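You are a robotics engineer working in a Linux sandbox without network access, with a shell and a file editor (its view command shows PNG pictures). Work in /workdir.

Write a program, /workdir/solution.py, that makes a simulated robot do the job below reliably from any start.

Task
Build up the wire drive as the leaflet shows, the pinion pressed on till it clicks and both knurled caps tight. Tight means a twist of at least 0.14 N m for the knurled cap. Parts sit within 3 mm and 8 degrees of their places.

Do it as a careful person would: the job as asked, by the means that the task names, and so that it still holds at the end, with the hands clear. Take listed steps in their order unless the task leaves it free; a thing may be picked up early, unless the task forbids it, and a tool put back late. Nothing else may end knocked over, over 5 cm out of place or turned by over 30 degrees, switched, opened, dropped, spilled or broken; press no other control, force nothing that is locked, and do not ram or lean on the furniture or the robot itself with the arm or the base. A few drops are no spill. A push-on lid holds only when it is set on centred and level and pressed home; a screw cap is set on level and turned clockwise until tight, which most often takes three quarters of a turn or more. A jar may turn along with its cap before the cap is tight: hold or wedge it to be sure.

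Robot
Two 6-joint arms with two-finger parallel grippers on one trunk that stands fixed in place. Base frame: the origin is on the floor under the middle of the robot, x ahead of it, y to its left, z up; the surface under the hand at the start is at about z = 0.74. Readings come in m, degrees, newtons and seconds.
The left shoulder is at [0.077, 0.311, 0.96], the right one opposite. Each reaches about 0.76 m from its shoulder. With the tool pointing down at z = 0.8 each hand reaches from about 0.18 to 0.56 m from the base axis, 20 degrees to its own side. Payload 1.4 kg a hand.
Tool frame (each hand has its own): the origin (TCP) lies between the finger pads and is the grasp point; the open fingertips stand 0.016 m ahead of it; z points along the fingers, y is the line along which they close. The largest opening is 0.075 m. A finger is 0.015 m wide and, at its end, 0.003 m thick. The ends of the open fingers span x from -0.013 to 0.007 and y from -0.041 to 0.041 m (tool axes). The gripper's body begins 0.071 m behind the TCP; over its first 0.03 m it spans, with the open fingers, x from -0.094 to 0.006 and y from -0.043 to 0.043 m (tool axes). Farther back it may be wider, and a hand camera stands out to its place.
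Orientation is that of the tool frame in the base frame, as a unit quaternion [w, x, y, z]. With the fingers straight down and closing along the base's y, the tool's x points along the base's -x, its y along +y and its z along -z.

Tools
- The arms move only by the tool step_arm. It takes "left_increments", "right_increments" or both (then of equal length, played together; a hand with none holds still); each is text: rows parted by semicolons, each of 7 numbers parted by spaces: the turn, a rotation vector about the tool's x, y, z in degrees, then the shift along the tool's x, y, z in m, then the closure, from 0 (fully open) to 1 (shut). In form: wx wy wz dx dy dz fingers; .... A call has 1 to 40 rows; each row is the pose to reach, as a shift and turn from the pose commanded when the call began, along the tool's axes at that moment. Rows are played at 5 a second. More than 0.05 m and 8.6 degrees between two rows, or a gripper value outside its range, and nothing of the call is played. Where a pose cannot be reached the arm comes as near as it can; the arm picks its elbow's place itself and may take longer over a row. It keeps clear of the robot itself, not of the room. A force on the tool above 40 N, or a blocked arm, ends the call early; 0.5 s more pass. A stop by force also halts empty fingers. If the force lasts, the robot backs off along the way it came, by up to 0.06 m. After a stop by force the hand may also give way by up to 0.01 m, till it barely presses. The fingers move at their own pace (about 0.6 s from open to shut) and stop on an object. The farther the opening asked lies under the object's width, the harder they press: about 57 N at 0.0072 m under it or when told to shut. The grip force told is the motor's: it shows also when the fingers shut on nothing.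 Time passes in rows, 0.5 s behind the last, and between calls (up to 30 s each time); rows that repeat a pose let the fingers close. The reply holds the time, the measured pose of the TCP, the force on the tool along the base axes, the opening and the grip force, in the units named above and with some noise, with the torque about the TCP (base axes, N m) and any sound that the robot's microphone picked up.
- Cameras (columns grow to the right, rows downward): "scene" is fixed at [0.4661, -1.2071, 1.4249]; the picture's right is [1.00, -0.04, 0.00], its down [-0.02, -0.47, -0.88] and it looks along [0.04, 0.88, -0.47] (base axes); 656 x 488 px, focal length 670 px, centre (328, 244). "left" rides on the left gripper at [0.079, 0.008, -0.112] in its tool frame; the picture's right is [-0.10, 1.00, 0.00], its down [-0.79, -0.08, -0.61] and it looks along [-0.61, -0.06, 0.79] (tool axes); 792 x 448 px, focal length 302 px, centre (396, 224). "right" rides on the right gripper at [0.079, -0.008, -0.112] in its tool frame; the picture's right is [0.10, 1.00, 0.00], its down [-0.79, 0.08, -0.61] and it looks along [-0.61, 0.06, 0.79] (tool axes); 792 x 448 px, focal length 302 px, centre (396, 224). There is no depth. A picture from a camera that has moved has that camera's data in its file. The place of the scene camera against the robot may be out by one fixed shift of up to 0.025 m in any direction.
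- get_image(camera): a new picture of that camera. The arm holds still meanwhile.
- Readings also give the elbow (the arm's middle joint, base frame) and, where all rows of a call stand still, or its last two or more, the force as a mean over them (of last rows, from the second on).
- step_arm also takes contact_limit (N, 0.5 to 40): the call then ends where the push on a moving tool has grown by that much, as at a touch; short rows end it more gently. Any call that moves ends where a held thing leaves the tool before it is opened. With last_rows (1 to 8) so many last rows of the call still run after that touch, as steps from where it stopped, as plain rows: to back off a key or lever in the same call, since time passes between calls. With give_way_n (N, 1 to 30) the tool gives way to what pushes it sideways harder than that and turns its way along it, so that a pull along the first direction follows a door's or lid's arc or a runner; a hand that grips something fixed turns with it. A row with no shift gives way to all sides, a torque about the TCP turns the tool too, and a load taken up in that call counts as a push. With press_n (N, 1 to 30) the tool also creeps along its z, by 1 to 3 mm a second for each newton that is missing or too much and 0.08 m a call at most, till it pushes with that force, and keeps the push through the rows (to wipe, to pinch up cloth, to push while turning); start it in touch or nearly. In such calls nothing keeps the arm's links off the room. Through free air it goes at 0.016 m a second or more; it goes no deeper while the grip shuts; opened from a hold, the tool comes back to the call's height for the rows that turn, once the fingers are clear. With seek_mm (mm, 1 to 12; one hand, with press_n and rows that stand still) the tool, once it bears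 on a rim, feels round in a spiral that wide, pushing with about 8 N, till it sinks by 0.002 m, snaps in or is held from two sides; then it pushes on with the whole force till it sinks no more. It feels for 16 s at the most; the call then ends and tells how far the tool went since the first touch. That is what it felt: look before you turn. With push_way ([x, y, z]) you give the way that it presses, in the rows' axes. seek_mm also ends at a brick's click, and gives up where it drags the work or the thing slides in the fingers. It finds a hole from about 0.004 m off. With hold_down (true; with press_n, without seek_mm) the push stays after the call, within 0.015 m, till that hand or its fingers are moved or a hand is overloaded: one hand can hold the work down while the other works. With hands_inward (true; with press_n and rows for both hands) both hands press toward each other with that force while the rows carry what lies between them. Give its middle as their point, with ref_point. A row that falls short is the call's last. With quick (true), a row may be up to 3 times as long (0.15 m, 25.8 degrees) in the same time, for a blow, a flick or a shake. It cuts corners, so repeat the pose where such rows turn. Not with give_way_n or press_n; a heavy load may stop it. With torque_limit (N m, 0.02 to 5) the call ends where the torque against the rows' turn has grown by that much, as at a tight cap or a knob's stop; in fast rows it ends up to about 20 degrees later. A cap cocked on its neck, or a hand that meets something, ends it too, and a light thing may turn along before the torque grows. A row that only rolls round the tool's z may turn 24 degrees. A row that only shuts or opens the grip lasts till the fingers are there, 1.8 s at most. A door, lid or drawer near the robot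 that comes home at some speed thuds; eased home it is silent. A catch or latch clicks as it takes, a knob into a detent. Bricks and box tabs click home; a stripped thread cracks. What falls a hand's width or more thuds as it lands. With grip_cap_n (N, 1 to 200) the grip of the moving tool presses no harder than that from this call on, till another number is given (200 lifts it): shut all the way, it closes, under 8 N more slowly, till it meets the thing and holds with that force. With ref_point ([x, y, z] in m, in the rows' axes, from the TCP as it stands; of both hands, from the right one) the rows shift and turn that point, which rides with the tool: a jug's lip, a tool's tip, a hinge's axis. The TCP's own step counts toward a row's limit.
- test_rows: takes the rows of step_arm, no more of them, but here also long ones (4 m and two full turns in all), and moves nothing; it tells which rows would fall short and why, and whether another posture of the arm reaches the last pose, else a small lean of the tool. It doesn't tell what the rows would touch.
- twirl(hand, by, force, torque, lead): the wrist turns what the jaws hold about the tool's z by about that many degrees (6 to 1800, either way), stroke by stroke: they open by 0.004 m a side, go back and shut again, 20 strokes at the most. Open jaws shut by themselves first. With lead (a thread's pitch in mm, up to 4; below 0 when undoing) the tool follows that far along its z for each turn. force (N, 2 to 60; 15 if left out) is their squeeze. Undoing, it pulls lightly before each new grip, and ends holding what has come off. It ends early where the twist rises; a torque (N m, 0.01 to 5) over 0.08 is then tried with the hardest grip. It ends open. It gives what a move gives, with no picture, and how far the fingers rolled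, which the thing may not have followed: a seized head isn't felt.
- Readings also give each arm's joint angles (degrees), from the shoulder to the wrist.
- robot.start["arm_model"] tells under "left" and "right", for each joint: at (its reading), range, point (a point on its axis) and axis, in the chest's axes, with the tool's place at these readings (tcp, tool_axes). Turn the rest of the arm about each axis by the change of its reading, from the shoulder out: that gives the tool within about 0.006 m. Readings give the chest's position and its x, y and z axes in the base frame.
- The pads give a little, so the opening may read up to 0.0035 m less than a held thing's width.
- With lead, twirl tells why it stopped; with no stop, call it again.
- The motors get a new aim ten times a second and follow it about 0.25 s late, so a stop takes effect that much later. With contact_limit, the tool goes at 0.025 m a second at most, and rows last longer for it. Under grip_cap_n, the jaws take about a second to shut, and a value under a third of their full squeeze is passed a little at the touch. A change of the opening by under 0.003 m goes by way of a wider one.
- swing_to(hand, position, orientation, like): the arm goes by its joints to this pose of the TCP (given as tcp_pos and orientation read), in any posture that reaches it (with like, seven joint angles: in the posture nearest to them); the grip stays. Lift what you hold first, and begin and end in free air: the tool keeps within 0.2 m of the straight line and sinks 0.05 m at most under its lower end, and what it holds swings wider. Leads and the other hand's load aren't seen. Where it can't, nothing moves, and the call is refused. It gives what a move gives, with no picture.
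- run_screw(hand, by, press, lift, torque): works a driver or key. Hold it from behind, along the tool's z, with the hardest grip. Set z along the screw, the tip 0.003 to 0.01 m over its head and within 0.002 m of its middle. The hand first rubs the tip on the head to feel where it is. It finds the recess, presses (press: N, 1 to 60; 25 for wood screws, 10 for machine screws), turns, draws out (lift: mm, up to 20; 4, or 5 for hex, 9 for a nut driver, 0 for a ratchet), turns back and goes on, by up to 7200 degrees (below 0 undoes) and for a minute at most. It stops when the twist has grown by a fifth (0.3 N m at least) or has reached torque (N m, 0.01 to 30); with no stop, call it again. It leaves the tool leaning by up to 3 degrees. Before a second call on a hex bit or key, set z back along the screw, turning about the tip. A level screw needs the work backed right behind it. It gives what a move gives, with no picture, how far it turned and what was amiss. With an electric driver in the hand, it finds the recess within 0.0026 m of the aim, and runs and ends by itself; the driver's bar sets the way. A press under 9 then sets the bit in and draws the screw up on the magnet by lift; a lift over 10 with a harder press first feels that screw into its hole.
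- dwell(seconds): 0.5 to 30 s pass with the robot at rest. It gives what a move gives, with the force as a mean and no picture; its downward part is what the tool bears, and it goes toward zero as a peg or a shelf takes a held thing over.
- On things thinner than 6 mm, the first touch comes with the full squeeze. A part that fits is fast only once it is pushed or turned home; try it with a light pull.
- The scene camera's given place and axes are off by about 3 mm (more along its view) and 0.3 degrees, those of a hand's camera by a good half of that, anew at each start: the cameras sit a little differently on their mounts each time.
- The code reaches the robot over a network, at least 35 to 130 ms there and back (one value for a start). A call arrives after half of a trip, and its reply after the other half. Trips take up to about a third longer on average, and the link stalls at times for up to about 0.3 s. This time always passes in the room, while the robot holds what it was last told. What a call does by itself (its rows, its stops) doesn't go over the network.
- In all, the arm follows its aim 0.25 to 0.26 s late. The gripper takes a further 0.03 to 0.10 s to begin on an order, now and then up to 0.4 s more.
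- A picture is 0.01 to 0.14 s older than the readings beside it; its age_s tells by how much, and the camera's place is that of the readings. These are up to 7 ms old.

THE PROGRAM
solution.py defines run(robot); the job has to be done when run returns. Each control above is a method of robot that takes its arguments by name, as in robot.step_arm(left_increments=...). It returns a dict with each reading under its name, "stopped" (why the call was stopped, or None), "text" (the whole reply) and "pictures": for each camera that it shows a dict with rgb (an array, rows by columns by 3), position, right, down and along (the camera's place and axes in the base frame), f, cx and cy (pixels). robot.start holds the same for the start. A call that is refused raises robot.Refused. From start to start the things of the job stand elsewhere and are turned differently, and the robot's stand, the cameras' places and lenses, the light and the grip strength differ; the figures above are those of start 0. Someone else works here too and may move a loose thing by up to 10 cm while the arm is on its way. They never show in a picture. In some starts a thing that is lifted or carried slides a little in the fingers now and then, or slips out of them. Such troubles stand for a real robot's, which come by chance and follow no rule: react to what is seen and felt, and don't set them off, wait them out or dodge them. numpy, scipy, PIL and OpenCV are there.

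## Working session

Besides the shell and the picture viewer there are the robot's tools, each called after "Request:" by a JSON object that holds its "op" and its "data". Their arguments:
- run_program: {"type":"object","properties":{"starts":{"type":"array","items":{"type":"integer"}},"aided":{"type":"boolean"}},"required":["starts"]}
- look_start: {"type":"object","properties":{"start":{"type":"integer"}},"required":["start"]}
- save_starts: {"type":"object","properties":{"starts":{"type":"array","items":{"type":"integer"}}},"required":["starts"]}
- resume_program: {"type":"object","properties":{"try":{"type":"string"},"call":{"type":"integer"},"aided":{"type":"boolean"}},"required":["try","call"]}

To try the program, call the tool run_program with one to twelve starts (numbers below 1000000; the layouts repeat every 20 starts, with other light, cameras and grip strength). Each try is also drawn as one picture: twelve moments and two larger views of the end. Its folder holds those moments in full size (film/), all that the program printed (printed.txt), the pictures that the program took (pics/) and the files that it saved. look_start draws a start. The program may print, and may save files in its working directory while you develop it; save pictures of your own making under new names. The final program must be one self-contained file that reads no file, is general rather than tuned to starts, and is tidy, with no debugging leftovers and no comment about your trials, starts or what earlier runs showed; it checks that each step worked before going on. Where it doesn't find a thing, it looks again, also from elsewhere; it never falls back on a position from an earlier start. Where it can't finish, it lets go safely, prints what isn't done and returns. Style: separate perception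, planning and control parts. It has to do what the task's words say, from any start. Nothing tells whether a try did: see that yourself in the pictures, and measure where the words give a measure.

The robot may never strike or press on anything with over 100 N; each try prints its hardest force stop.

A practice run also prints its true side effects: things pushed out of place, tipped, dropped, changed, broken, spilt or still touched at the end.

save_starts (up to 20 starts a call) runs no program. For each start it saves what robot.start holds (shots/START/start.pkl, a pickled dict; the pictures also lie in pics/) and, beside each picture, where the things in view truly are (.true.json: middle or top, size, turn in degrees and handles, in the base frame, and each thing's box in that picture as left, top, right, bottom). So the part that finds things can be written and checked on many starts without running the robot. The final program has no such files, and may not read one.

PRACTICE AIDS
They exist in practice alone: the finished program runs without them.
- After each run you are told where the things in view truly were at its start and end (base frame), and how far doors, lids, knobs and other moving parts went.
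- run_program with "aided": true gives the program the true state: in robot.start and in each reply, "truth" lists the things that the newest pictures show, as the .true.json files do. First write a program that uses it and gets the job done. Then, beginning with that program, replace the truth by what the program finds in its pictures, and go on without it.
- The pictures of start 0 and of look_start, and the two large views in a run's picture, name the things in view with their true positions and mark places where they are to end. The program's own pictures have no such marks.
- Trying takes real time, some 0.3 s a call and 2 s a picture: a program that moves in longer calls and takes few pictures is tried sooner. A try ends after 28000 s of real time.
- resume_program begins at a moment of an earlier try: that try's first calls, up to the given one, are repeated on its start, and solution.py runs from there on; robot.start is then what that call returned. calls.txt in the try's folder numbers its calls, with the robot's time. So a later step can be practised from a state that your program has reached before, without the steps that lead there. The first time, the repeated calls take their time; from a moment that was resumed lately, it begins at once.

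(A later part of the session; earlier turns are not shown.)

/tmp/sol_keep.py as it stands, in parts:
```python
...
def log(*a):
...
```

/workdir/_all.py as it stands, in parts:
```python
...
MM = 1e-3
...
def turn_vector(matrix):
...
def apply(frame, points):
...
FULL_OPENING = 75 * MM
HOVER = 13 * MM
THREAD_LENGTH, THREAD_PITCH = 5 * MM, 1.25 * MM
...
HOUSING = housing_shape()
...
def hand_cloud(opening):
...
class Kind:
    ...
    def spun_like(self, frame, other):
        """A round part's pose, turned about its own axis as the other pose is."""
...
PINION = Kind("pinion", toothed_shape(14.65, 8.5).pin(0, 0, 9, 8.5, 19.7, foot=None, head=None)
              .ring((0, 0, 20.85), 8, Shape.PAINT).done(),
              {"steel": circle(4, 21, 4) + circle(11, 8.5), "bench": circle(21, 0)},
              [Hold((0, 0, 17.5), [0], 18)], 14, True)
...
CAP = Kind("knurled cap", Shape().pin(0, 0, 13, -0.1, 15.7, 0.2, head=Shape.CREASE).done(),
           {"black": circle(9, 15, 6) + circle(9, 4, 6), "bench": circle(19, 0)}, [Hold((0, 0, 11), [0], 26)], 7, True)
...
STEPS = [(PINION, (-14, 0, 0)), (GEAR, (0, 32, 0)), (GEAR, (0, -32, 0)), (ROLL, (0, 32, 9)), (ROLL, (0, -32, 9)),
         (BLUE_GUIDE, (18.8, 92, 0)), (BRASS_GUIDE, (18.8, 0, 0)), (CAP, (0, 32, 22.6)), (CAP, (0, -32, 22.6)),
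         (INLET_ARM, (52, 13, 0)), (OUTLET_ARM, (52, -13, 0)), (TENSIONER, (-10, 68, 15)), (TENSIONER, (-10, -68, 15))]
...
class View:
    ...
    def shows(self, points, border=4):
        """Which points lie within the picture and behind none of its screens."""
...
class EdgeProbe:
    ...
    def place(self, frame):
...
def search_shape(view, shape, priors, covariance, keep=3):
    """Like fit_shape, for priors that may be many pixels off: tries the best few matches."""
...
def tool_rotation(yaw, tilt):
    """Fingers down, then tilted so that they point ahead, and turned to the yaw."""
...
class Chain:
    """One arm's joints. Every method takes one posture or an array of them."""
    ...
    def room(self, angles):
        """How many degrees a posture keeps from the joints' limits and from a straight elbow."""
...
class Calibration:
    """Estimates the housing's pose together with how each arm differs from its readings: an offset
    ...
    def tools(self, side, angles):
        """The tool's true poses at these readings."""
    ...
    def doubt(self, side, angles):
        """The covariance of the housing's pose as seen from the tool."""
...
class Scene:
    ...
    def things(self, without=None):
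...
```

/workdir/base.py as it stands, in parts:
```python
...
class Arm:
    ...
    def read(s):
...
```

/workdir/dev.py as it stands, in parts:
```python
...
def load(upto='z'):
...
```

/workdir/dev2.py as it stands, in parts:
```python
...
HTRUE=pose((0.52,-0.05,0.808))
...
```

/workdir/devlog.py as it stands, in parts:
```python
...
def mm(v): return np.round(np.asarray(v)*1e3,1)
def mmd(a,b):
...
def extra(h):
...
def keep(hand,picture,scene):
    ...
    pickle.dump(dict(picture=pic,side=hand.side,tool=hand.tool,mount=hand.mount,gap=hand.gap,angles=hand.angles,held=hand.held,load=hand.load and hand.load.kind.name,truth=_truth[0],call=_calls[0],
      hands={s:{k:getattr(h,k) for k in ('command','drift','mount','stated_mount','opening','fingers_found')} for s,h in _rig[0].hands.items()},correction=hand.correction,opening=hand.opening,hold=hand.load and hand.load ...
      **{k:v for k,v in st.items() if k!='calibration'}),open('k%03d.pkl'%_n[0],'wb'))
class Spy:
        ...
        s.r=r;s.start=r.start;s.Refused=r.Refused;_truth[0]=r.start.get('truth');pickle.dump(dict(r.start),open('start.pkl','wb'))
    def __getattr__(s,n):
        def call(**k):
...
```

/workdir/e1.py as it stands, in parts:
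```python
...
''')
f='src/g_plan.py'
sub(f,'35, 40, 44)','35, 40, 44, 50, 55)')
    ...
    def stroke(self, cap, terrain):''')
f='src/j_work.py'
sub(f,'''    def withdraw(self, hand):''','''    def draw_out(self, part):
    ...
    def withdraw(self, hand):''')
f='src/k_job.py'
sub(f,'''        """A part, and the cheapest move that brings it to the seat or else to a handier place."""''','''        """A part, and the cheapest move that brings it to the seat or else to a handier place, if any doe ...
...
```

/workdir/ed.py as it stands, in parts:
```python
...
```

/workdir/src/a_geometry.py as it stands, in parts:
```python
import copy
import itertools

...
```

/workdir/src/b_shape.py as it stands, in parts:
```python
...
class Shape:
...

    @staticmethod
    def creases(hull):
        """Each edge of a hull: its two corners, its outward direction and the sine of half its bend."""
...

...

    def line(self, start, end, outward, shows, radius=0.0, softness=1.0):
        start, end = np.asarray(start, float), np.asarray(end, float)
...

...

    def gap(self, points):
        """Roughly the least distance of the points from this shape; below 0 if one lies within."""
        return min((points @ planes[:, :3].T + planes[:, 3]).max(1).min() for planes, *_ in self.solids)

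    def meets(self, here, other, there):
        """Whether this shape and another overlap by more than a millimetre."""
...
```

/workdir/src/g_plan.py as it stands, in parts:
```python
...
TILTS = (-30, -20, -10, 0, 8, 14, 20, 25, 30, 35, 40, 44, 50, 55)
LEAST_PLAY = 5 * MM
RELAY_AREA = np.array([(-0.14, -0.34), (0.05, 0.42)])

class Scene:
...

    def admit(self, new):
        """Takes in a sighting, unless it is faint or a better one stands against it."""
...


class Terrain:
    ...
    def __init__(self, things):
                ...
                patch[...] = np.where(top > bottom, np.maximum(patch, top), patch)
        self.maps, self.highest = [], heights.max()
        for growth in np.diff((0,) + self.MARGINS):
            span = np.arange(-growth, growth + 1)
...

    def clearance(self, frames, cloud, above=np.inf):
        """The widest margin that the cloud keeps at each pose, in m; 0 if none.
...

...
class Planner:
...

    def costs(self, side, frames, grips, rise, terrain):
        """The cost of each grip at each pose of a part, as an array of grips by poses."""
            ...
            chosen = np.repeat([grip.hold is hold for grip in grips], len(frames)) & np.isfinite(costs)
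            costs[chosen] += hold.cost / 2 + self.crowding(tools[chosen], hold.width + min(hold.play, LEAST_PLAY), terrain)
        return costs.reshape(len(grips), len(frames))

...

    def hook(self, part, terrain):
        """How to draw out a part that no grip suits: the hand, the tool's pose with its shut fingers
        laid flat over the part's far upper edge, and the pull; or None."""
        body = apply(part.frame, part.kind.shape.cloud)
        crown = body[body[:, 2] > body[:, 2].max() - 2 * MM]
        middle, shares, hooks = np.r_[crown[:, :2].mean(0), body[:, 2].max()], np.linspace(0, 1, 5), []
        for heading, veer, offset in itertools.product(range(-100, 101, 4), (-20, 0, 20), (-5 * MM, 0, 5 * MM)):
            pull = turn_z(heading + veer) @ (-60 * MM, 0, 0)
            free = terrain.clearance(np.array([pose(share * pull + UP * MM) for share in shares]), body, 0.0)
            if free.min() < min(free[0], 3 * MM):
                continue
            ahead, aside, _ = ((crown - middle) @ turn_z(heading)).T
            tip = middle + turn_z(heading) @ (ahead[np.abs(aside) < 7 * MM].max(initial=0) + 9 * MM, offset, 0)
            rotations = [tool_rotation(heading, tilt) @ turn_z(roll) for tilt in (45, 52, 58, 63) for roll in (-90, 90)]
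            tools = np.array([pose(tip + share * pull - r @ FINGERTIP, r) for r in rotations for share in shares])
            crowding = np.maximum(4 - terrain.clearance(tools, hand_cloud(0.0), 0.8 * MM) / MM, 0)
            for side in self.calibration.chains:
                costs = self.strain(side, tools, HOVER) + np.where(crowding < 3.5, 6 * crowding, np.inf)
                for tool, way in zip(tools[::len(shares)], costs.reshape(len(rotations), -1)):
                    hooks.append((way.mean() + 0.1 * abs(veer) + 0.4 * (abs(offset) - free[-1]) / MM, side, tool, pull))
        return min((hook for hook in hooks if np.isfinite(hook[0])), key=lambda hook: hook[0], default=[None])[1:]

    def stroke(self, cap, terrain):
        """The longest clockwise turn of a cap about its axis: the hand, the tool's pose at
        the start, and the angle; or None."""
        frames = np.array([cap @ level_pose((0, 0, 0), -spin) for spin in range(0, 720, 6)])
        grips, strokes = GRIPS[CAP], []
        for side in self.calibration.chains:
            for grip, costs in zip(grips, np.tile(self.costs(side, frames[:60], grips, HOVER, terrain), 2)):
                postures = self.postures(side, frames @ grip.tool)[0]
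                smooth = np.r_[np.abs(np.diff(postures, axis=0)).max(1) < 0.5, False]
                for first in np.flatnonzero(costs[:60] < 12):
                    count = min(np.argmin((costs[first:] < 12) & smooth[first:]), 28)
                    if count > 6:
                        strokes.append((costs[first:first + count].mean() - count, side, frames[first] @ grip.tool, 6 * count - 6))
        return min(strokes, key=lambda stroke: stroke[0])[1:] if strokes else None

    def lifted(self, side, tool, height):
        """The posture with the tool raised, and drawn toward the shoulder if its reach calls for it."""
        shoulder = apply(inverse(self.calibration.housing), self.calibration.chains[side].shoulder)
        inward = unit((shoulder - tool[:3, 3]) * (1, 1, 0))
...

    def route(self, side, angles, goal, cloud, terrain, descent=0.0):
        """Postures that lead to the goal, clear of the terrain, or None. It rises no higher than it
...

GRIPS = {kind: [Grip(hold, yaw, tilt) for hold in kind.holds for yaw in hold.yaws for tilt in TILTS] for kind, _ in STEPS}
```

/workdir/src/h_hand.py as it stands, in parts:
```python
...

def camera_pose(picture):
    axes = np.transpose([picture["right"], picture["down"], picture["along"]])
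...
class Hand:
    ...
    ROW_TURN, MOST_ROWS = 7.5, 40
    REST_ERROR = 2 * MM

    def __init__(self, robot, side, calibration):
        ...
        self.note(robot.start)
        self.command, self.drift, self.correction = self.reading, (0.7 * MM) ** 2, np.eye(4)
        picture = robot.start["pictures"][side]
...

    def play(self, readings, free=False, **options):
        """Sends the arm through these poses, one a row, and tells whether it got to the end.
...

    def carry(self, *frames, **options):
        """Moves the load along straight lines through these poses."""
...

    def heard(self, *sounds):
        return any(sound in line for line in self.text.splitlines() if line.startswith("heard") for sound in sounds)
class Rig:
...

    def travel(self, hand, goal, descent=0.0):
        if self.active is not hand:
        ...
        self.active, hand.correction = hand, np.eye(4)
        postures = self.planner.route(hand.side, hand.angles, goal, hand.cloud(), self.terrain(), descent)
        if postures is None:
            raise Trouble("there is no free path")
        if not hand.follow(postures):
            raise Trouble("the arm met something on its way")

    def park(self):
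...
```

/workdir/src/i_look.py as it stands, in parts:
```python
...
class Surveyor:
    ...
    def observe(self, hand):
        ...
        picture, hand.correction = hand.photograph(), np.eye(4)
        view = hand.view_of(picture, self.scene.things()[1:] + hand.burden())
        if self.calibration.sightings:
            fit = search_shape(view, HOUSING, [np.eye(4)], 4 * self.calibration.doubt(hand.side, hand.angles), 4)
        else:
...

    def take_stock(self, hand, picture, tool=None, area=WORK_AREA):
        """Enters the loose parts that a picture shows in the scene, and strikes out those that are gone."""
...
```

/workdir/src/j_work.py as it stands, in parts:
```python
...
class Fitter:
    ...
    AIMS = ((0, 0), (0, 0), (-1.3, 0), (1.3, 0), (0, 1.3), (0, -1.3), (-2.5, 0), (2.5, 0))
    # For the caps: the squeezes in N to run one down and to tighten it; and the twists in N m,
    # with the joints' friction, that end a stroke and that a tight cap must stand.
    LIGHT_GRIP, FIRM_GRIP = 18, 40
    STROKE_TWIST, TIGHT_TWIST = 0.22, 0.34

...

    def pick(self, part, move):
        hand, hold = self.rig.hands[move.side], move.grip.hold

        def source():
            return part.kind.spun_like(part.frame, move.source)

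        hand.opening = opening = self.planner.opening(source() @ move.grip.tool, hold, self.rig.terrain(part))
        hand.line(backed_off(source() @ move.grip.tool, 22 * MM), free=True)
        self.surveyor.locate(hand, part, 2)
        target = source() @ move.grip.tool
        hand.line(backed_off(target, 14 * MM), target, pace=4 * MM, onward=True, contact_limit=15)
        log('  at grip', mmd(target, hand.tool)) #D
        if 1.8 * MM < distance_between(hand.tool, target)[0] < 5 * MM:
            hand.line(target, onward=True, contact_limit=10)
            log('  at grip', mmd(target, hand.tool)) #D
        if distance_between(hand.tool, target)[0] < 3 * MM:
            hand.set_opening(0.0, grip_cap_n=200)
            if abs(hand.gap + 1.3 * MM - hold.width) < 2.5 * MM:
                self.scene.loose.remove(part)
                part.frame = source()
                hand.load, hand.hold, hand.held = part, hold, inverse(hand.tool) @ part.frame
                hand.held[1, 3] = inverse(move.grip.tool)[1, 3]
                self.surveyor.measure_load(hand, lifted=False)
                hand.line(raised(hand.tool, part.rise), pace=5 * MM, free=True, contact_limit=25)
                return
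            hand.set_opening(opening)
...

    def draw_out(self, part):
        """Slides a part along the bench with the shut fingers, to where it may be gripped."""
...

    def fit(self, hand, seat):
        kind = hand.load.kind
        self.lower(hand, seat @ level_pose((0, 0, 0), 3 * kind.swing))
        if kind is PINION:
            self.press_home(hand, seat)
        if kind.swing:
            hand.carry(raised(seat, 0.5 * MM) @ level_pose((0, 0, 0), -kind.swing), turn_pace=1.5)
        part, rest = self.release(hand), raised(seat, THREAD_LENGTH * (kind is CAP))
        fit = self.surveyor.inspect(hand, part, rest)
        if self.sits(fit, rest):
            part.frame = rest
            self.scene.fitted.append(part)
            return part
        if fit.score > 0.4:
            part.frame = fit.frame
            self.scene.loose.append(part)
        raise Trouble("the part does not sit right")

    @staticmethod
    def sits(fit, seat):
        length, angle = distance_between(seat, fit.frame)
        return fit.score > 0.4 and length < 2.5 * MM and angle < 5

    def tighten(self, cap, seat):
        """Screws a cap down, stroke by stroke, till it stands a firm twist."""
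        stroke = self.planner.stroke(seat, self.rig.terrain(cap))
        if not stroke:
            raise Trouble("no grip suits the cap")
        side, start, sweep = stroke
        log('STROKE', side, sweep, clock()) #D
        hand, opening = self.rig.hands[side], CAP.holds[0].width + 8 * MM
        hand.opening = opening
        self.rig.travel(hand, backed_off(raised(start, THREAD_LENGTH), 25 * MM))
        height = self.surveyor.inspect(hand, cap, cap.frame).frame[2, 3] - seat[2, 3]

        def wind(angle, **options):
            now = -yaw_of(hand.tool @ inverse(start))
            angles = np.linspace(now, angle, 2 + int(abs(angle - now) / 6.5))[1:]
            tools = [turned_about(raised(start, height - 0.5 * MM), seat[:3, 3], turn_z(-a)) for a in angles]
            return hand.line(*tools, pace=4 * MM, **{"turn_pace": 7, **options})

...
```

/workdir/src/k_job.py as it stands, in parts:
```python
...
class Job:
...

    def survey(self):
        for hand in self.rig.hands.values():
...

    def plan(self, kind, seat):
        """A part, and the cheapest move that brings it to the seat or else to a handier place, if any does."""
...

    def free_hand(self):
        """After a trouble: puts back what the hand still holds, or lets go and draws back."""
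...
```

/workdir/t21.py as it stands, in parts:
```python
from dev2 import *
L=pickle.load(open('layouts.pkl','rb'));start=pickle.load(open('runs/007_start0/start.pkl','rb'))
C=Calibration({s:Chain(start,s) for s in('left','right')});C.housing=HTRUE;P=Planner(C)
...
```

```bash
cd /workdir && export OMP_NUM_THREADS=1 OPENBLAS_NUM_THREADS=1; python - <<'E'
from ed import *
sub('src/b_shape.py','''    @staticmethod
    def skin(''','''    def join(self, other, offset):
        """Takes in another shape, shifted by so many m."""
        self.rows += [rows + np.r_[offset, np.zeros(9), len(self.solids), 0] for rows in other.rows]
        for *_, corners in other.solids:
            self.solid((corners + offset) / MM)
        return self

    @staticmethod
    def skin(''')
E
cat dev.py | head -20; cat > t25.py <<'E'
from kv import *
import re
for dd in sorted(sum([glob.glob('runs/'+a) for a in sys.argv[1:]],[])):
    run=dd[5:];txt=open(dd+'/log.txt').read();start=pickle.load(open(dd+'/start.pkl','rb'));C=Calibration({s:Chain(start,s) for s in('right','left')});R=[];T=np.zeros(2)
    for m in re.finditer(r'housing ([\d.]+) (\d+) (\[.*?\])\n  pic (\d+)',txt):
        n=int(m[4])
        if n<45 or int(m[2])<60 or (n%2 and float(m[1])>0.7): continue
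        d=kload(run,n);C.__dict__.update(kload(run,n-1)['cal']);d['tool']=C.tools(d['side'],d['angles']);S=kscene(d)
        ld=[(KN[d['load']].shape,d['tool']@d['held'])] if d['load'] else []
        v=kview(d,S.things()[1:]+ld);D=4*C.doubt(d['side'],d['angles']);I=np.eye(4)
        t=time.time();a=search_shape(v,HOUSING,[I],D,4);T[0]+=time.time()-t
        A=Shape().join(HOUSING,np.zeros(3));rest=[]
        for p in S.fitted:
            if p.kind.is_round: A.join(p.kind.shape,p.frame[:3,3])
            else: rest.append((p.kind.shape,p.frame))
        A.done(20);v2=kview(d,rest+S.things()[1+len(S.fitted):]+ld)
        t=time.time();b=search_shape(v2,A,[I],D,4);T[1]+=time.time()-t
        P=d['tool'][:3,3]
        def e(f): return np.r_[(apply(f.frame,P)-P)*1e3,np.degrees(turn_vector(f.frame))]
        R.append(np.r_[e(a),e(b),a.score,b.score,a.count,b.count])
        if np.linalg.norm((e(a)-e(b))[:3])>1.5 and np.linalg.norm(P)<0.15: print(run,n,'%.2f %d %s | %.2f %d %s'%(a.score,a.count,e(a),b.score,b.count,e(b)),flush=True)
    R=np.array(R);print(run,len(R),'rms',np.round(np.sqrt((R**2).mean(0)),2).tolist(),'min score',R[:,12:14].min(0).round(2).tolist(),T/len(R),flush=True)
E
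(timeout 560 python t25.py '027_start1[38]' > /tmp/a.out 2>&1 &); timeout 560 python t25.py '020*' > /tmp/b.out 2>&1; sleep 5; cat /tmp/a.out /tmp/b.out | cut -c1-220
```

```text
import glob,pickle,sys,os,time
def load(upto='z'):
    src=''.join(open(f).read() for f in sorted(glob.glob('/workdir/src/*.py')) if os.path.basename(f)[0]<=upto)
    open('/workdir/_all.py','w').write(src)
load(os.environ.get('UPTO','z'))
from _all import *
def campose(p):
    return pose(p['position'],Rotation.from_matrix(np.array([p['right'],p['down'],p['along']]).T).as_matrix())
def tcp(r,h):
    q=r[h+'_orientation'];return pose(r[h+'_tcp_pos'],Rotation.from_quat([*q[1:],q[0]]).as_matrix())
def draw(view,items,sc=2,crop=None,size=None):
    im=cv2.resize(view.rgb[:,:,::-1],None,fx=sc,fy=sc,interpolation=cv2.INTER_CUBIC)
    allp=[]
    for sh,fr in items:
        pr=EdgeProbe(view,sh,fr)
        if len(pr.points)<1: continue
        pr.search(4);m,w=pr.match(fr,1.5);w=w/np.maximum(pr.weight,1e-6)
        for u,ww in zip(pr.pixels,w):
            cv2.circle(im,tuple(np.round(((u+.5)*sc-.5)*8).astype(int)),7,(0,255,0) if ww>0.5 else (0,255,255) if ww>0.2 else (0,0,255),-1,cv2.LINE_AA,3)
        allp.append(pr.pixels)
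027_start13 72 0.81 250 [ 0.3 -0.2  2.  -0.  -0.5  0. ] | 0.66 784 [1.7 1.1 1.3 0.2 0.5 0.2]
027_start13 93 0.70 147 [-0.6 -0.7 -0.3  0.7 -0.5 -0.3] | 0.65 587 [0.7 0.  0.3 0.1 0.3 0.1]
027_start13 94 0.72 151 [-0.3 -1.3 -0.7  0.3 -1.1 -0.2] | 0.66 685 [ 1.  -0.9  0.3 -0.   0.1  0. ]
027_start13 107 0.63 280 [ 1.9  0.2 -1.4  0.7 -0.1  0.3] | 0.66 716 [0.1 0.8 0.4 0.1 0.2 0.2]
027_start13 110 0.61 301 [ 2.  -1.4 -2.4  0.9 -0.3  0.2] | 0.64 800 [ 0.3 -0.3  0.1  0.1  0.2  0.1]
027_start13 37 rms [0.79, 0.96, 1.0, 0.35, 0.42, 0.16, 0.8, 0.95, 0.87, 0.25, 0.29, 0.17, 0.74, 0.68, 299.19, 782.85] min score [0.61, 0.6] [0.3 0.5]
027_start18 92 0.71 199 [-2.1 -0.2 -0.2  0.3 -0.8 -0.6] | 0.60 585 [-0.5  0.   0.3 -0.   0.1  0. ]
027_start18 31 rms [0.85, 0.9, 0.68, 0.19, 0.24, 0.19, 0.79, 0.97, 0.7, 0.21, 0.21, 0.18, 0.76, 0.68, 302.39, 783.33] min score [0.64, 0.58] [0.3 0.5]
020_start17 35 rms [0.7, 0.92, 0.67, 0.15, 0.21, 0.13, 0.58, 1.07, 0.7, 0.14, 0.32, 0.12, 0.78, 0.69, 324.93, 824.1] min score [0.58, 0.58] [0.3 0.5]
020_start2 62 rms [0.81, 0.98, 0.63, 0.22, 0.27, 0.16, 0.76, 0.93, 0.66, 0.13, 0.13, 0.14, 0.75, 0.68, 304.56, 782.4] min score [0.62, 0.59] [0.3 0.4]
```

```bash
cd /workdir && grep -n -B7 -A12 "slipped out" runs/0*/log.txt | grep -v "housing\|  pic" | cut -c1-330 | head -70
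```

```text
runs/018_start0/log.txt-889-  at grip [2.1 1.6 2.0|0.2 -0.4 0.3]
runs/018_start0/log.txt-890-    r rows 1 {'grip_cap_n': 200} miss [2.2 1.4 1. ] F [-0.8  0.9  1.9] T [3. 0. 0.] gap 15.0 
runs/018_start0/log.txt-893-  held 0.65 0.68 81 [-0.1 -0.1 -0.1|-0.4 -0.2 -0.8] [0.2 -1.3 -1.2|-1.9 -0.4 1.6]  TRUE [ 2.3 -0.5  0.5] yaw -125 tilt 2
runs/018_start0/log.txt-894-    r rows 3 {'contact_limit': 25} miss [ 0.7  1.1 -2.9] F [ 0.3  0.6 -1.9] T [ 1. -5.  2.] gap 15.0 
runs/018_start0/log.txt-895-    r rows 22  miss [  -0.5 -201.   -60.4] F [ 3.  -0.2 -0.3] T [ 3. -1.  0.] gap 0.1 stopped in row 8 (right hand): the held thing left the tool; the commanded pose is now the measured one
runs/018_start0/log.txt:896:TROUBLE the part slipped out of the fingers call 522 t=1046 cpu=193
runs/018_start0/log.txt-897-    r rows 1  miss [-0.1 -0.3 -0.4] F [2.7 0.  0.8] T [-4.  1.  0.] gap 7.9 
runs/018_start0/log.txt-898-    r rows 6  miss [-0.2 -0.5 -1.2] F [ 0.3 -0.6 -1.3] T [ 1. -6.  1.] gap 7.9 
runs/018_start0/log.txt-899-    r rows 13  miss [ 1.4 -0.1  0.1] F [ 0.5  0.9 -0.8] T [-1. -1.  1.] gap 74.7 
runs/018_start0/log.txt-902-  new tensioner 0.30 [ -33.1 -317.   -68. ] -127 []
runs/018_start0/log.txt-903-STEP tensioner right hold 1 40 8 yaws -127 0 from [ -33.1 -317.   -68. ] to [-10. -68.  15.] cost 12 call 526 t=1052 cpu=194
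runs/018_start0/log.txt-904-    r rows 18  miss [-0.   2.2  2.5] F [-1.3 -0.3 -0.5] T [-3. -2.  2.] gap 32.6 
runs/018_start0/log.txt-907-  locate 0.63 130 [-1.1 0.7 -0.6|-0.0 -0.1 -0.8] TRUE [ 2.6 -1.6  0.6] yaw -128 tilt 0
runs/018_start0/log.txt-908-    r rows 4  miss [1.5 0.9 2.1] F [ 1.2 -0.6  0.1] T [-5.  3.  1.] gap 32.6 
--
runs/020_start17/log.txt-77-  at grip [-0.9 -0.1 -0.3|-0.0 -0.1 0.0]
runs/020_start17/log.txt-78-    r rows 1 {'grip_cap_n': 200} miss [-0.5  0.2  0.4] F [1.2 0.3 0.7] T [5. 5. 3.] gap 16.6 
runs/020_start17/log.txt-81-  held 0.68 0.70 56 [0.2 -0.0 0.2|-0.1 0.0 -0.0] [0.2 -0.2 0.5|-0.1 0.1 0.1]  TRUE [-0.  -0.9  1.1] yaw -4 tilt 0
runs/020_start17/log.txt-82-    r rows 3 {'contact_limit': 25} miss [ 0.5 -0.2 -3.6] F [ 0.8  1.5 -1.1] T [ 0. -2.  2.] gap 16.6 
runs/020_start17/log.txt-83-    r rows 23  miss [-99.5  67.5 -44.7] F [-0.4 -0.2  0.3] T [-2.  1. -2.] gap 0.1 stopped in row 9 (right hand): the held thing left the tool; the commanded pose is now the measured one
runs/020_start17/log.txt:84:TROUBLE the part slipped out of the fingers call 35 t=98 cpu=44
runs/020_start17/log.txt-85-    r rows 1  miss [-0.2 -0.3 -1. ] F [ 1.5  1.4 -0.9] T [-1. -3. -4.] gap 8.0 
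runs/020_start17/log.txt-86-    r rows 7  miss [ 0.1 -0.1 -3.9] F [-0.5  0.  -1.6] T [ 0. -3.  0.] gap 8.0 
runs/020_start17/log.txt-87-    r rows 11  miss [0.5 1.8 0.4] F [1.4 1.5 0.2] T [ 4. -2. -2.] gap 74.9 
runs/020_start17/log.txt-90-  new pinion 0.52 [-129.4   80.4  -68. ] 0 []
runs/020_start17/log.txt-91-STEP pinion right hold 0 0 14 yaws 40 30 from [-129.4   80.4  -68. ] to [-14.   0.   0.] cost 3 call 39 t=105 cpu=47
runs/020_start17/log.txt-92-    r rows 12  miss [-1.7 -0.8  1. ] F [-0.1 -1.8  0.4] T [ 1.  5. -1.] gap 34.1 
runs/020_start17/log.txt-95-  locate 0.63 88 [0.0 0.0 0.4|-0.0 0.1 0.0] TRUE [ 1.3 -1.2 -0.7] yaw -22 tilt 0
runs/020_start17/log.txt-96-    r rows 3  miss [-1.2 -0.2  1.4] F [-0.2 -1.6  0. ] T [4. 1. 4.] gap 34.1 
```

```bash
cd /workdir && export OMP_NUM_THREADS=1 OPENBLAS_NUM_THREADS=1; cp -r src src_v2; python - <<'E'
from ed import *
# ---- shape
sub('src/b_shape.py','''        """Takes in another shape, shifted by so many m."""
        self.rows += [rows + np.r_[offset, np.zeros(9), len(self.solids), 0] for rows in other.rows]
''','''        """Takes in another shape, shifted by so many m, and its edges that much softer."""
        self.rows += [rows + np.r_[offset, np.zeros(9), len(self.solids), softening] for rows in other.rows]
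''')
sub('src/b_shape.py',"def join(self, other, offset):","def join(self, other, offset=(0.0, 0.0, 0.0), softening=0.0):")
# ---- plan
f='src/g_plan.py'
sub(f,'''    def admit(self, new):''','''    def landmark(self):
        """The housing as one shape with the round parts on it, which sit most exactly; and all other things."""
        shape, others = Shape().join(HOUSING), self.things()[1 + len(self.fitted):]
        for part in self.fitted:
            if part.kind.is_round:
                shape.join(part.kind.shape, part.frame[:3, 3], 0.5)
            else:
                others.append((part.kind.shape, part.frame))
        return shape.done(20), others

    def admit(self, new):''')
sub(f,'''        self.maps, self.highest = [], heights.max()
''','''        self.things, self.maps, self.highest = things, [], heights.max()
''')
sub(f,'''    def clearance(self, frames''','''    def gap(self, points):
        """Roughly how far the points keep from the things themselves, under overhangs too."""
        return min(shape.gap(apply(inverse(frame), points)) for shape, frame in self.things)

    def clearance(self, frames''')
sub(f,"def costs(self, side, frames, grips, rise, terrain):","def costs(self, side, frames, grips, rise, terrain, play=LEAST_PLAY):")
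sub(f,"hold.width + min(hold.play, LEAST_PLAY), terrain)\n        return costs","hold.width + min(hold.play, play), terrain)\n        return costs")
sub(f,"LEAST_PLAY = 5 * MM\n","LEAST_PLAY, STROKE_PLAY = 5 * MM, 14 * MM\n")
between(f,"    def hook(self","    def lifted(",'''    def hook(self, part, terrain):
        """How to draw out a part that no grip suits: the hand, the tool's pose with its shut fingers
        laid flat over the part's far upper edge, and the pull; or None."""
        body = apply(part.frame, part.kind.shape.cloud)
        crown = body[body[:, 2] > body[:, 2].max() - 2 * MM]
        middle, shares, hooks = np.r_[crown[:, :2].mean(0), body[:, 2].max()], np.linspace(0, 1, 5), []
        pulls = {way: turn_z(way) @ (-60 * MM, 0, 0) for way in range(-120, 121, 4)}
        gaps = {way: np.array([terrain.gap(body + share * pull) for share in shares]) for way, pull in pulls.items()}
        for heading, veer, offset in itertools.product(range(-100, 101, 4), (-20, 0, 20), (-5 * MM, 0, 5 * MM)):
            pull, gap = pulls[heading + veer], gaps[heading + veer]
            if gap.min() < min(gap[0] - 1.5 * MM, 4 * MM):
                continue
            ahead, aside, _ = ((crown - middle) @ turn_z(heading)).T
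            tip = middle + turn_z(heading) @ (ahead[np.abs(aside) < 7 * MM].max(initial=0) + 9 * MM, offset, 0)
            rotations = [tool_rotation(heading, tilt) @ turn_z(roll) for tilt in (45, 52, 58, 63) for roll in (-90, 90)]
            tools = np.array([pose(tip + share * pull - r @ FINGERTIP, r) for r in rotations for share in shares])
            crowding = np.maximum(4 - terrain.clearance(tools, hand_cloud(0.0), 0.8 * MM) / MM, 0)
            awkwardness = 0.1 * abs(veer) + (0.4 * abs(offset) - np.minimum(gap, 30 * MM).mean()) / MM
            for side in self.calibration.chains:
                costs = self.strain(side, tools, HOVER) + np.where(crowding < 3.5, 6 * crowding, np.inf)
                for tool, way in zip(tools[::len(shares)], costs.reshape(len(rotations), -1)):
                    hooks.append((way.mean() + awkwardness, side, tool, pull))
        return min((hook for hook in hooks if np.isfinite(hook[0])), key=lambda hook: hook[0], default=[None])[1:]

    def stroke(self, cap, terrain):
        """The longest clockwise turn of a cap about its axis: the hand, the tool's pose at the start,
        and the angle; or None. The elbow stays well bent, since a stretched arm wanders."""
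        frames = np.array([cap @ level_pose((0, 0, 0), -spin) for spin in range(0, 720, 6)])
        grips, strokes = GRIPS[CAP], []
        for side in self.calibration.chains:
            for grip, costs in zip(grips, np.tile(self.costs(side, frames[:60], grips, HOVER, terrain, STROKE_PLAY), 2)):
                postures = self.postures(side, frames @ grip.tool)[0]
                good = np.r_[np.abs(np.diff(postures, axis=0)).max(1) < 0.2, False] & (costs < 12)
                good &= postures[:, Chain.ELBOW] > np.radians(50)
                for first in np.flatnonzero(good[:60]):
                    count = min(np.argmin(good[first:]), 26)
                    if count > 6:
                        cost = costs[first:first + count].mean() - count
                        strokes.append((cost, side, frames[first] @ grip.tool, 6 * (count - 1)))
        return min(strokes, key=lambda stroke: stroke[0])[1:] if strokes else None

''')
between(f,"    def route(","GRIPS = {",'''    def route(self, side, angles, goal, cloud, terrain):
        """Postures that lead to the goal, clear of the terrain and no higher than need be; or None."""
        (last,), (room,) = self.postures(side, [goal])
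        if room < -6:
            return None
        ends = np.array([self.calibration.tools(side, angles), goal])
        snug = terrain.clearance(ends, cloud)

        def is_clear(first, second):
            steps = np.linspace(first, second, 2 + int(np.degrees(np.abs(second - first).max()) / 1.5))
            tools = self.calibration.tools(side, steps)
            away = np.linalg.norm(tools[:, None, :3, 3] - ends[:, :3, 3], axis=2)
            needed = np.minimum((snug - 2.5 * MM + 0.12 * away).min(1), 14 * MM)
            return np.all(terrain.clearance(tools, cloud) >= needed)

        def ways_up(tool, posture):
            """For each height, a posture that can be reached straight up or else veering to a side."""
            yield 0.0, posture
            for rise in (0.02, 0.045, 0.08, 0.12, 0.17, 0.23):
                for veer in np.vstack([np.zeros(3), Shape.spokes(UP, 8) * 0.35 * rise]):
                    via = self.lifted(side, shifted(tool, veer), rise)
                    if via is not None and is_clear(posture, via):
                        yield rise, via
                        break

        firsts, seconds = dict(ways_up(ends[0], angles)), dict(ways_up(goal, last))
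        for up, down in sorted(itertools.product(firsts, seconds), key=sum):
            if is_clear(firsts[up], seconds[down]):
                return np.array([firsts[up], seconds[down], last])
        return None


''')
# ---- hand
f='src/h_hand.py'
sub(f,"    REST_ERROR = 2 * MM\n","")
sub(f,"self.command, self.drift, self.correction = self.reading, (0.7 * MM) ** 2, np.eye(4)","self.command, self.is_anchored, self.correction = self.reading, False, np.eye(4)")
between(f,"    def play(","    def line(",'''    def send(self, control, path, **arguments):
        """Calls a control that leads the commanded pose along the path; tells whether it got to the end."""
        try:
            reply = control(**arguments)
        except self.robot.Refused as refusal:
            raise Trouble(f"the robot refused a move: {refusal}") from refusal
        self.note(reply)
        self.partner.note(reply)
        log('   ', self.side[0], 'rows' if 'hand' not in arguments else 'swing', len(path) - 1, {k: v for k, v in arguments.items() if np.ndim(v) == 0 and not isinstance(v, str)} or '', 'miss', mm(self.reading[:3, 3] - path[-1][:3, 3]), 'F', self.force, 'T', self.torque * 100, 'gap %.1f' % (self.gap * 1e3), extra(self)) #D
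        if not self.stopped:
            self.command = path[-1]
        elif "row's line" in self.stopped:
            passed = [blend(a, b, share) for a, b in zip(path, path[1:]) for share in np.linspace(0, 1, 9)]
            self.command = min(passed, key=lambda frame: np.dot(distance_between(frame, self.reading), (1, MM)))
        else:
            self.command, self.partner.is_anchored = self.reading, False
        if self.stopped or distance_between(self.command, self.reading)[0] > 8 * MM:
            self.is_anchored = False
        if self.load and not self.opening and (self.gap < self.hold.width / 3 or "left the tool" in self.text):
            self.load = None
            raise Trouble("the part slipped out of the fingers")
        return not self.stopped

    def play(self, readings, **options):
        """Sends the arm through these poses, one a row, and tells whether it got to the end."""
        closure = np.clip(1 - self.opening / FULL_OPENING, 0, 1)
        for first in range(0, len(readings), self.MOST_ROWS):
            path = [self.command] + readings[first:first + self.MOST_ROWS]
            steps = [step_between(self.command, reading) for reading in path[1:]]
            rows = ";".join(" ".join(f"{v:.5f}" for v in (*np.degrees(s[3:]), *s[:3], closure)) for s in steps)
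            if not self.send(self.robot.step_arm, path, **{self.side + "_increments": rows}, **options):
                return False
        return True

    def anchor(self):
        """Rows are steps from the commanded pose, which no reading tells and a stop leaves in doubt.
        This sets it anew; the hand must be in free air."""
        if not self.is_anchored and self.chain.room(self.angles) > 10:
            x, y, z, w = Rotation.from_matrix(self.command[:3, :3]).as_quat()
            like = np.zeros(7)
            like[Chain.USED] = np.degrees(self.angles)
            self.is_anchored = True
            self.send(self.robot.swing_to, [self.command] * 2, hand=self.side, position=self.command[:3, 3].tolist(),
                      orientation=[w, x, y, z], like=like.tolist())

    def follow(self, postures, pace=35 * MM):
        """Moves through free air along straight lines in joint space, easing in and out."""
        self.anchor()
        corners = np.vstack([self.angles, postures])
        fine = np.vstack([np.linspace(a, b, 20, endpoint=False) for a, b in zip(corners, corners[1:])] + [corners[-1]])
        tools = self.chain.tool(fine)
        moves = np.array([distance_between(a, b) for a, b in zip(tools, tools[1:])])
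        progress = np.r_[0, np.cumsum(np.maximum(moves[:, 0] / pace, moves[:, 1] / self.ROW_TURN))]
        lengths = np.r_[0.4, np.ones(int(np.ceil(progress[-1]))), 0.45, 0.15, 0.0]
        marks = np.cumsum(lengths) / lengths.sum() * progress[-1]
        rows = self.chain.tool(np.transpose([np.interp(marks, progress, joint) for joint in fine.T]))
        if not self.play(list(rows)):
            raise Trouble("the arm met something on its way")
        self.anchor()

''')
sub(f,'''    def carry(self''','''    def reach(self, *targets, **options):
        """Like line, but makes up for ending a little off, and tells whether the tool got there."""
        self.line(*targets, **options)
        log('  at grip', mmd(targets[-1], self.tool)) #D
        if 1.8 * MM < distance_between(self.tool, targets[-1])[0] < 5.5 * MM:
            self.line(targets[-1], onward=True, contact_limit=10)
            log('  at grip', mmd(targets[-1], self.tool)) #D
        return distance_between(self.tool, targets[-1])[0] < 3.3 * MM

    def carry(self''')
sub(f,'''    def heard(self''','''    def grasp(self, width, force):
        """Shuts the fingers, and tells whether they hold something that wide; if not, opens them again."""
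        opening = self.opening
        self.set_opening(0.0, grip_cap_n=force)
        if abs(self.gap + 1.3 * MM - width) < 2.5 * MM:
            return True
        self.set_opening(opening)
        return False

    def heard(self''')
sub(f,"def travel(self, hand, goal, descent=0.0):","def travel(self, hand, goal):")
sub(f,"self.terrain(), descent)","self.terrain())")
sub(f,'''        if not hand.follow(postures):
            raise Trouble("the arm met something on its way")
''','''        hand.follow(postures)
''')
# ---- look
f='src/i_look.py'
sub(f,'''        view = hand.view_of(picture, self.scene.things()[1:] + hand.burden())
''','''        landmark, others = self.scene.landmark()
        view = hand.view_of(picture, others + hand.burden())
''')
sub(f,"fit = search_shape(view, HOUSING, [np.eye(4)]","fit = search_shape(view, landmark, [np.eye(4)]")
between(f,"    def survey(self","    def take_stock(",'''    def look_round(self, hand):
        """Yields a picture from each lookout that the hand can get to."""
        hand.opening = FULL_OPENING
        for lookout in self.LOOKOUTS:
            with contextlib.suppress(NoPath):
                self.rig.travel(hand, self.rig.station(hand, *lookout, self.MIDLINE))
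                yield self.observe(hand)

    def survey(self):
        """Lets each hand look over its half of the bench."""
        for hand in self.rig.hands.values():
            pictures = [(picture, hand.angles) for picture in self.look_round(hand)]
            for picture, angles in pictures if self.calibration.sightings else ():
                self.take_stock(hand, picture, self.calibration.tools(hand.side, angles))
        if not self.calibration.sightings:
            raise Trouble("the housing was not found")
        for part in self.scene.loose: log('have', part.kind.name, '%.2f' % part.score, mm(part.frame[:3, 3]), round(yaw_of(part.frame)), truly(part.kind, part.frame)) #D

    def search(self, kind):
        """Looks from one place after another, till a loose part of this kind shows."""
        for hand in sorted(self.rig.hands.values(), key=lambda hand: hand is not self.rig.active):
            for picture in self.look_round(hand):
                self.take_stock(hand, picture)
                if self.scene.loose_of(kind):
                    return
        raise Trouble("the part was not found")

''')
sub('src/a_geometry.py',"import copy\n","import contextlib\nimport copy\n")
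sub('src/h_hand.py','''def camera_pose(''','''class NoPath(Trouble):
    """The hand cannot get to a place."""


def camera_pose(''')
sub('src/h_hand.py','raise Trouble("there is no free path")','raise NoPath("there is no free path")')
# ---- work
f='src/j_work.py'
sub(f,", free=True","",0)
between(f,"    def pick(self","    def draw_out(",'''    def pick(self, part, move):
        hand, hold = self.rig.hands[move.side], move.grip.hold

        def source():
            return part.kind.spun_like(part.frame, move.source)

        hand.opening = self.planner.opening(source() @ move.grip.tool, hold, self.rig.terrain(part))
        hand.line(backed_off(source() @ move.grip.tool, 22 * MM))
        self.surveyor.locate(hand, part, 2)
        target = source() @ move.grip.tool
        if not (hand.reach(backed_off(target, 14 * MM), target, pace=4 * MM, onward=True, contact_limit=15)
                and hand.grasp(hold.width, self.FULL_GRIP)):
            self.withdraw(hand)
            raise Trouble("the fingers missed the part")
        self.scene.loose.remove(part)
        part.frame = source()
        hand.load, hand.hold, hand.held = part, hold, inverse(hand.tool) @ part.frame
        hand.held[1, 3] = inverse(move.grip.tool)[1, 3]
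        self.surveyor.measure_load(hand, lifted=False)
        lifted = raised(hand.tool, part.rise)
        if not hand.line(lifted, pace=5 * MM, contact_limit=25) and distance_between(hand.tool, lifted)[0] > 9 * MM:
            self.scene.loose.append(self.release(hand))
            raise Trouble("the part does not come free")

''')
sub(f,'''    # For the caps: the squeezes in N to run one down and to tighten it; and the twists in N m,
    # with the joints' friction, that end a stroke and that a tight cap must stand.
    LIGHT_GRIP, FIRM_GRIP = 18, 40
''','''    # The squeezes in N to run a cap down, to tighten it and to carry a part.
    LIGHT_GRIP, FIRM_GRIP, FULL_GRIP = 18, 40, 200
    # The twists in N m, with the joints' friction, that end a stroke and that a tight cap must stand.
''')
between(f,"    def fit(self",None,'''    def fit(self, hand, seat):
        kind = hand.load.kind
        self.lower(hand, seat @ level_pose((0, 0, 0), 3 * kind.swing))
        if kind is PINION:
            self.press_home(hand, seat)
        if kind.swing:
            hand.carry(raised(seat, 0.5 * MM) @ level_pose((0, 0, 0), -kind.swing), turn_pace=1.5)
        part = self.release(hand)
        part.frame = raised(seat, THREAD_LENGTH * (kind is CAP))
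        if kind is not PINION:
            self.confirm(hand, part)
        self.scene.fitted.append(part)

    def confirm(self, hand, part, sink=0.0):
        """Looks, and if need be looks again from farther back, whether a part sits where it should or
        up to `sink` lower; returns its pose. If it does not, it counts as loose again."""
        for again in (False, True):
            if again:
                with contextlib.suppress(NoPath):
                    self.rig.travel(hand, backed_off(hand.tool, 25 * MM))
            fit = self.surveyor.inspect(hand, part, part.frame)
            length, angle = distance_between(raised(part.frame, np.clip((fit.frame - part.frame)[2, 3], -sink, 0)), fit.frame)
            if fit.score > 0.4 and length < 2.5 * MM and angle < 5:
                return fit.frame
        if fit.score > 0.4:
            part.frame = fit.frame
            self.scene.loose.append(part)
        raise Trouble("the part does not sit right")

    def tighten(self, cap, seat):
        """Screws a cap down, stroke by stroke, till it stands a firm twist."""
        stroke = self.planner.stroke(seat, self.rig.terrain(cap))
        if not stroke:
            raise Trouble("no grip suits the cap")
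        side, start, sweep = stroke
        log('STROKE', side, sweep, clock()) #D
        hand, width = self.rig.hands[side], CAP.holds[0].width
        hand.opening = width + STROKE_PLAY
        self.rig.travel(hand, backed_off(raised(start, THREAD_LENGTH), 25 * MM))
        self.scene.fitted.remove(cap)
        cap.frame = raised(seat, THREAD_LENGTH)
        height = np.clip((self.confirm(hand, cap, THREAD_LENGTH) - seat)[2, 3], 0, THREAD_LENGTH)
        cap.frame = raised(seat, height)
        self.scene.fitted.append(cap)

        def arc(angle):
            now = -yaw_of(hand.tool @ inverse(start))
            angles = np.linspace(now, angle, 2 + int(abs(angle - now) / 6))[1:]
            return [turned_about(raised(start, height - 0.5 * MM), seat[:3, 3], turn_z(-a)) for a in angles]

        def stands_twist():
            for angle in range(18, min(sweep, 70), 6):
                hand.line(*arc(angle), turn_pace=3)
                if hand.torque[2] > self.TIGHT_TWIST:
                    return True
            return False

        resists = is_tight = False
        for count in range(int(1.3 * 360 * THREAD_LENGTH / THREAD_PITCH / sweep) + 3):
            hand.anchor()
            back = arc(0)
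            if not (hand.reach(*back, back[-1], back[-1], pace=4 * MM, turn_pace=7, **{} if count else {"contact_limit": 15})
                    and hand.grasp(width, self.FIRM_GRIP if resists else self.LIGHT_GRIP)):
                break
            if resists:
                is_tight, resists = stands_twist(), False
            else:
                resists = not hand.line(*arc(sweep), turn_pace=7, torque_limit=self.STROKE_TWIST)
                height = max(0.0, height - THREAD_PITCH * sweep / 360)
            hand.set_opening(width + STROKE_PLAY)
            if is_tight:
                break
        self.withdraw(hand)
        cap.frame = raised(seat, height)
        if not is_tight or distance_between(seat, self.surveyor.inspect(hand, cap, cap.frame).frame)[0] > 2.5 * MM:
            raise Trouble("the cap is not tight")


''')
# ---- job
f='src/k_job.py'
between(f,"    def survey(self","    def plan(","")
between(f,"    def free_hand(",None,'''    def fitted_at(self, seat):
        return next((part for part in self.scene.fitted if distance_between(part.frame, seat)[0] < 7 * MM), None)

    def complete(self, kind, seat):
        """Does one step of the leaflet, or what is left of it."""
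        if not self.fitted_at(seat):
            self.install(kind, seat)
        if kind is CAP:
            self.fitter.tighten(self.fitted_at(seat), seat)

    def free_hand(self):
        """After a trouble: puts back what the hand still holds, or lets go and draws back."""
        hand = self.rig.active
        if hand and hand.load:
            hand.line(raised(hand.tool, 30 * MM), pace=5 * MM, contact_limit=25)
            self.fitter.put_down(hand, hand.load.frame)
        elif hand and not hand.opening:
            hand.set_opening(hand.gap + 8 * MM)
            self.fitter.withdraw(hand)

    def persist(self, action, *arguments):
        """Tries an action till it works; raises the last trouble if it never does."""
        for left in reversed(range(self.MOST_ATTEMPTS)):
            try:
                self.free_hand()
                return action(*arguments)
            except Trouble as trouble:
                log('TROUBLE', trouble, clock()) #D
                if 'not found' in str(trouble): raise #D
                if not left:
                    raise

    def work(self):
        """Does the job, and returns a line on each thing that is not done."""
        steps, undone = list(STEPS), []
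        try:
            self.persist(self.surveyor.survey)
            while steps:
                kind, position = steps[0]
                self.persist(self.complete, kind, pose(np.array(position) * MM))
                steps.pop(0)
        except Trouble as trouble:
            undone.append(f"to fit: {', '.join(kind.name for kind, _ in steps)} ({trouble})")
        try:
            self.persist(self.rig.park)
        except Trouble as trouble:
            undone.append(f"to clear the hands ({trouble})")
        return undone


def run(robot):
    for line in Job(robot).work():
        print("Not done:", line)
''')
E
grep -n "free=\|drift" src/*.py devlog.py res.py; sed -i "s/'command','drift',/'command','is_anchored',/" devlog.py; sed -i "s/def __getattr__(s,n):/def __getattr__(s,n):/" devlog.py; python build.py && cat > t3.py <<'E'
from dev2 import *
L=pickle.load(open('layouts.pkl','rb'));start=pickle.load(open('runs/007_start0/start.pkl','rb'))
C=Calibration({s:Chain(start,s) for s in('left','right')});C.housing=HTRUE;P=Planner(C)
def nm(m): return '%s h%d y%d t%d c%.0f'%(m.side[0],[h for k in GRIPS if m.grip in GRIPS[k] for h in k.holds].index(m.grip.hold),m.grip.yaw,m.grip.tilt,m.cost) if m else 'NONE'
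def routes(m,p,S):
    park=inverse(HTRUE)@pose((0.25,0.46*(1 if m.side=='left' else -1),1.0),tool_rotation(20*(1 if m.side=='left' else -1),0));q=lambda T:P.postures(m.side,[T])[0][0]
    a,b=m.source@m.grip.tool,m.target@m.grip.tool;w=m.grip.hold.width;bad=''
    if P.route(m.side,q(park),backed_off(a,0.045),hand_cloud(w+0.01),Terrain(S.things())) is None: bad+=' NOPATH1'
    cl=np.vstack([hand_cloud(w),apply(inverse(m.grip.tool),p.kind.shape.cloud)])
    if P.route(m.side,q(raised(a,p.rise-0.003)),raised(b,p.kind.entry+HOVER),cl,Terrain(S.things(p))) is None: bad+=' NOPATH2'
    if P.route(m.side,q(backed_off(b,0.032)),park,hand_cloud(w+0.01),Terrain(S.things(p)+[(p.kind.shape,m.target)])) is None: bad+=' NOPATH3'
    return bad
V='-v' in sys.argv
for n in [int(a) for a in sys.argv[1:] if a[0]!='-']:
    S=Scene();S.loose=tparts(L[n]);S.holders={p.kind:p.frame for p in S.loose if p.kind.rest};o=[];t=time.time()
    for kind,pos in STEPS:
        seat=pose(np.array(pos)*MM);opts=[]
        for p in S.loose:
            if p.kind is kind:
                T=Terrain(S.things(p));a,b=P.ends(kind,p.frame,p.rise,T),P.ends(kind,seat,kind.entry+HOVER,T);opts.append((P.direct(a,b),p,a,b,T))
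        if not opts: continue
        m,p,a,b,T=min(opts,key=lambda x:x[0].cost if x[0] else 999)
        s=kind.name.split()[0][:3]+kind.name.split()[-1][:1]+':'+nm(m)+(routes(m,p,S) if m else '')
        if not m or m.cost>30:
            r=P.relay(kind,a,b,T);s+=' (%d/%d relay %s)'%(len(a),len(b),nm(r))
            if not m and not r:
                t1=time.time();h=P.hook(p,T);s+=' HOOK %s %.0fs'%(h and (h[0],np.round(h[1][:3,3]*1e3),np.round(h[1][:3,2],2),np.round(h[2]*1e3)),time.time()-t1)
                if h:
                    p.frame=shifted(p.frame,h[2]*0.75);a=P.ends(kind,p.frame,p.rise,T);m=P.direct(a,b);s+=' then %s %s'%(nm(m)+(routes(m,p,S) if m else ''),nm(P.relay(kind,a,b,T)))
        if kind is CAP and V: st=P.stroke(seat,T);s+=' STROKE %s %d tilt %.0f'%(st[0],st[2],np.degrees(np.arccos(-st[1][2,2])))
        if V or 'NO' in s: o.append(s)
        S.loose.remove(p);p.frame=seat;S.fitted.append(p)
    print(n,'%.0fs'%(time.time()-t),' | '.join(o),flush=True)
E
python t3.py 0 -v; (timeout 500 python t3.py 1 2 3 4 6 7 8 9 10 > /tmp/a.out 2>&1 &); timeout 500 python t3.py 5 11 12 13 14 15 16 17 18 19 > /tmp/b.out 2>&1; cat /tmp/a.out /tmp/b.out
```

```text
devlog.py:22:      hands={s:{k:getattr(h,k) for k in ('command','drift','mount','stated_mount','opening','fingers_found')} for s,h in _rig[0].hands.items()},correction=hand.correction,opening=hand.opening,hold=hand.load and hand.load.kind.holds.index(hand.hold),cal={k:v for k,v in hand.calibration.__dict__.items() if k!='chains'},
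0 30s pinp:r h0 y0 t20 c4 | drig:l h0 y0 t25 c5 | drig:l h0 y0 t35 c7 | feer:r h0 y0 t30 c6 | feer:l h0 y0 t35 c7 | blug:r h0 y0 t35 c9 | brag:r h1 y0 t25 c12 | knuc:l h0 y0 t25 c5 STROKE right 120 tilt 35 | knuc:l h0 y0 t35 c7 STROKE right 150 tilt 35 | inla:r h0 y0 t35 c15 | outa:r h0 y0 t30 c14 | tent:r h1 y40 t25 c16 | tent:r h1 y30 t8 c14
1 28s 
2 26s 
3 28s 
4 33s inla:NONE (0/14 relay NONE) HOOK ('right', array([122., -79., -24.]), array([ 0.4,  0.6, -0.7]), array([-15., -58.,   0.])) 6s then r h2 y45 t30 c16 r h2 y45 t25 c30
6 23s 
7 22s 
8 21s 
9 27s 
10 25s inla:NONE (4/14 relay r h2 y45 t40 c34)
5 44s pinp:NONE (0/20 relay NONE) HOOK ('left', array([ 97.,  74., -42.]), array([ 0.3, -0.8, -0.5]), array([ 2., 60.,  0.])) 12s then l h0 y0 t40 c13 l h0 y0 t40 c20
11 29s 
12 20s 
13 25s 
14 26s 
15 21s 
16 22s 
17 20s 
18 25s 
19 40s pinp:NONE (0/20 relay NONE) HOOK ('left', array([102.,  65., -39.]), array([ 0.3, -0.7, -0.6]), array([-2., 60.,  0.])) 10s then l h0 y0 t40 c23 l h0 y0 t40 c30
```

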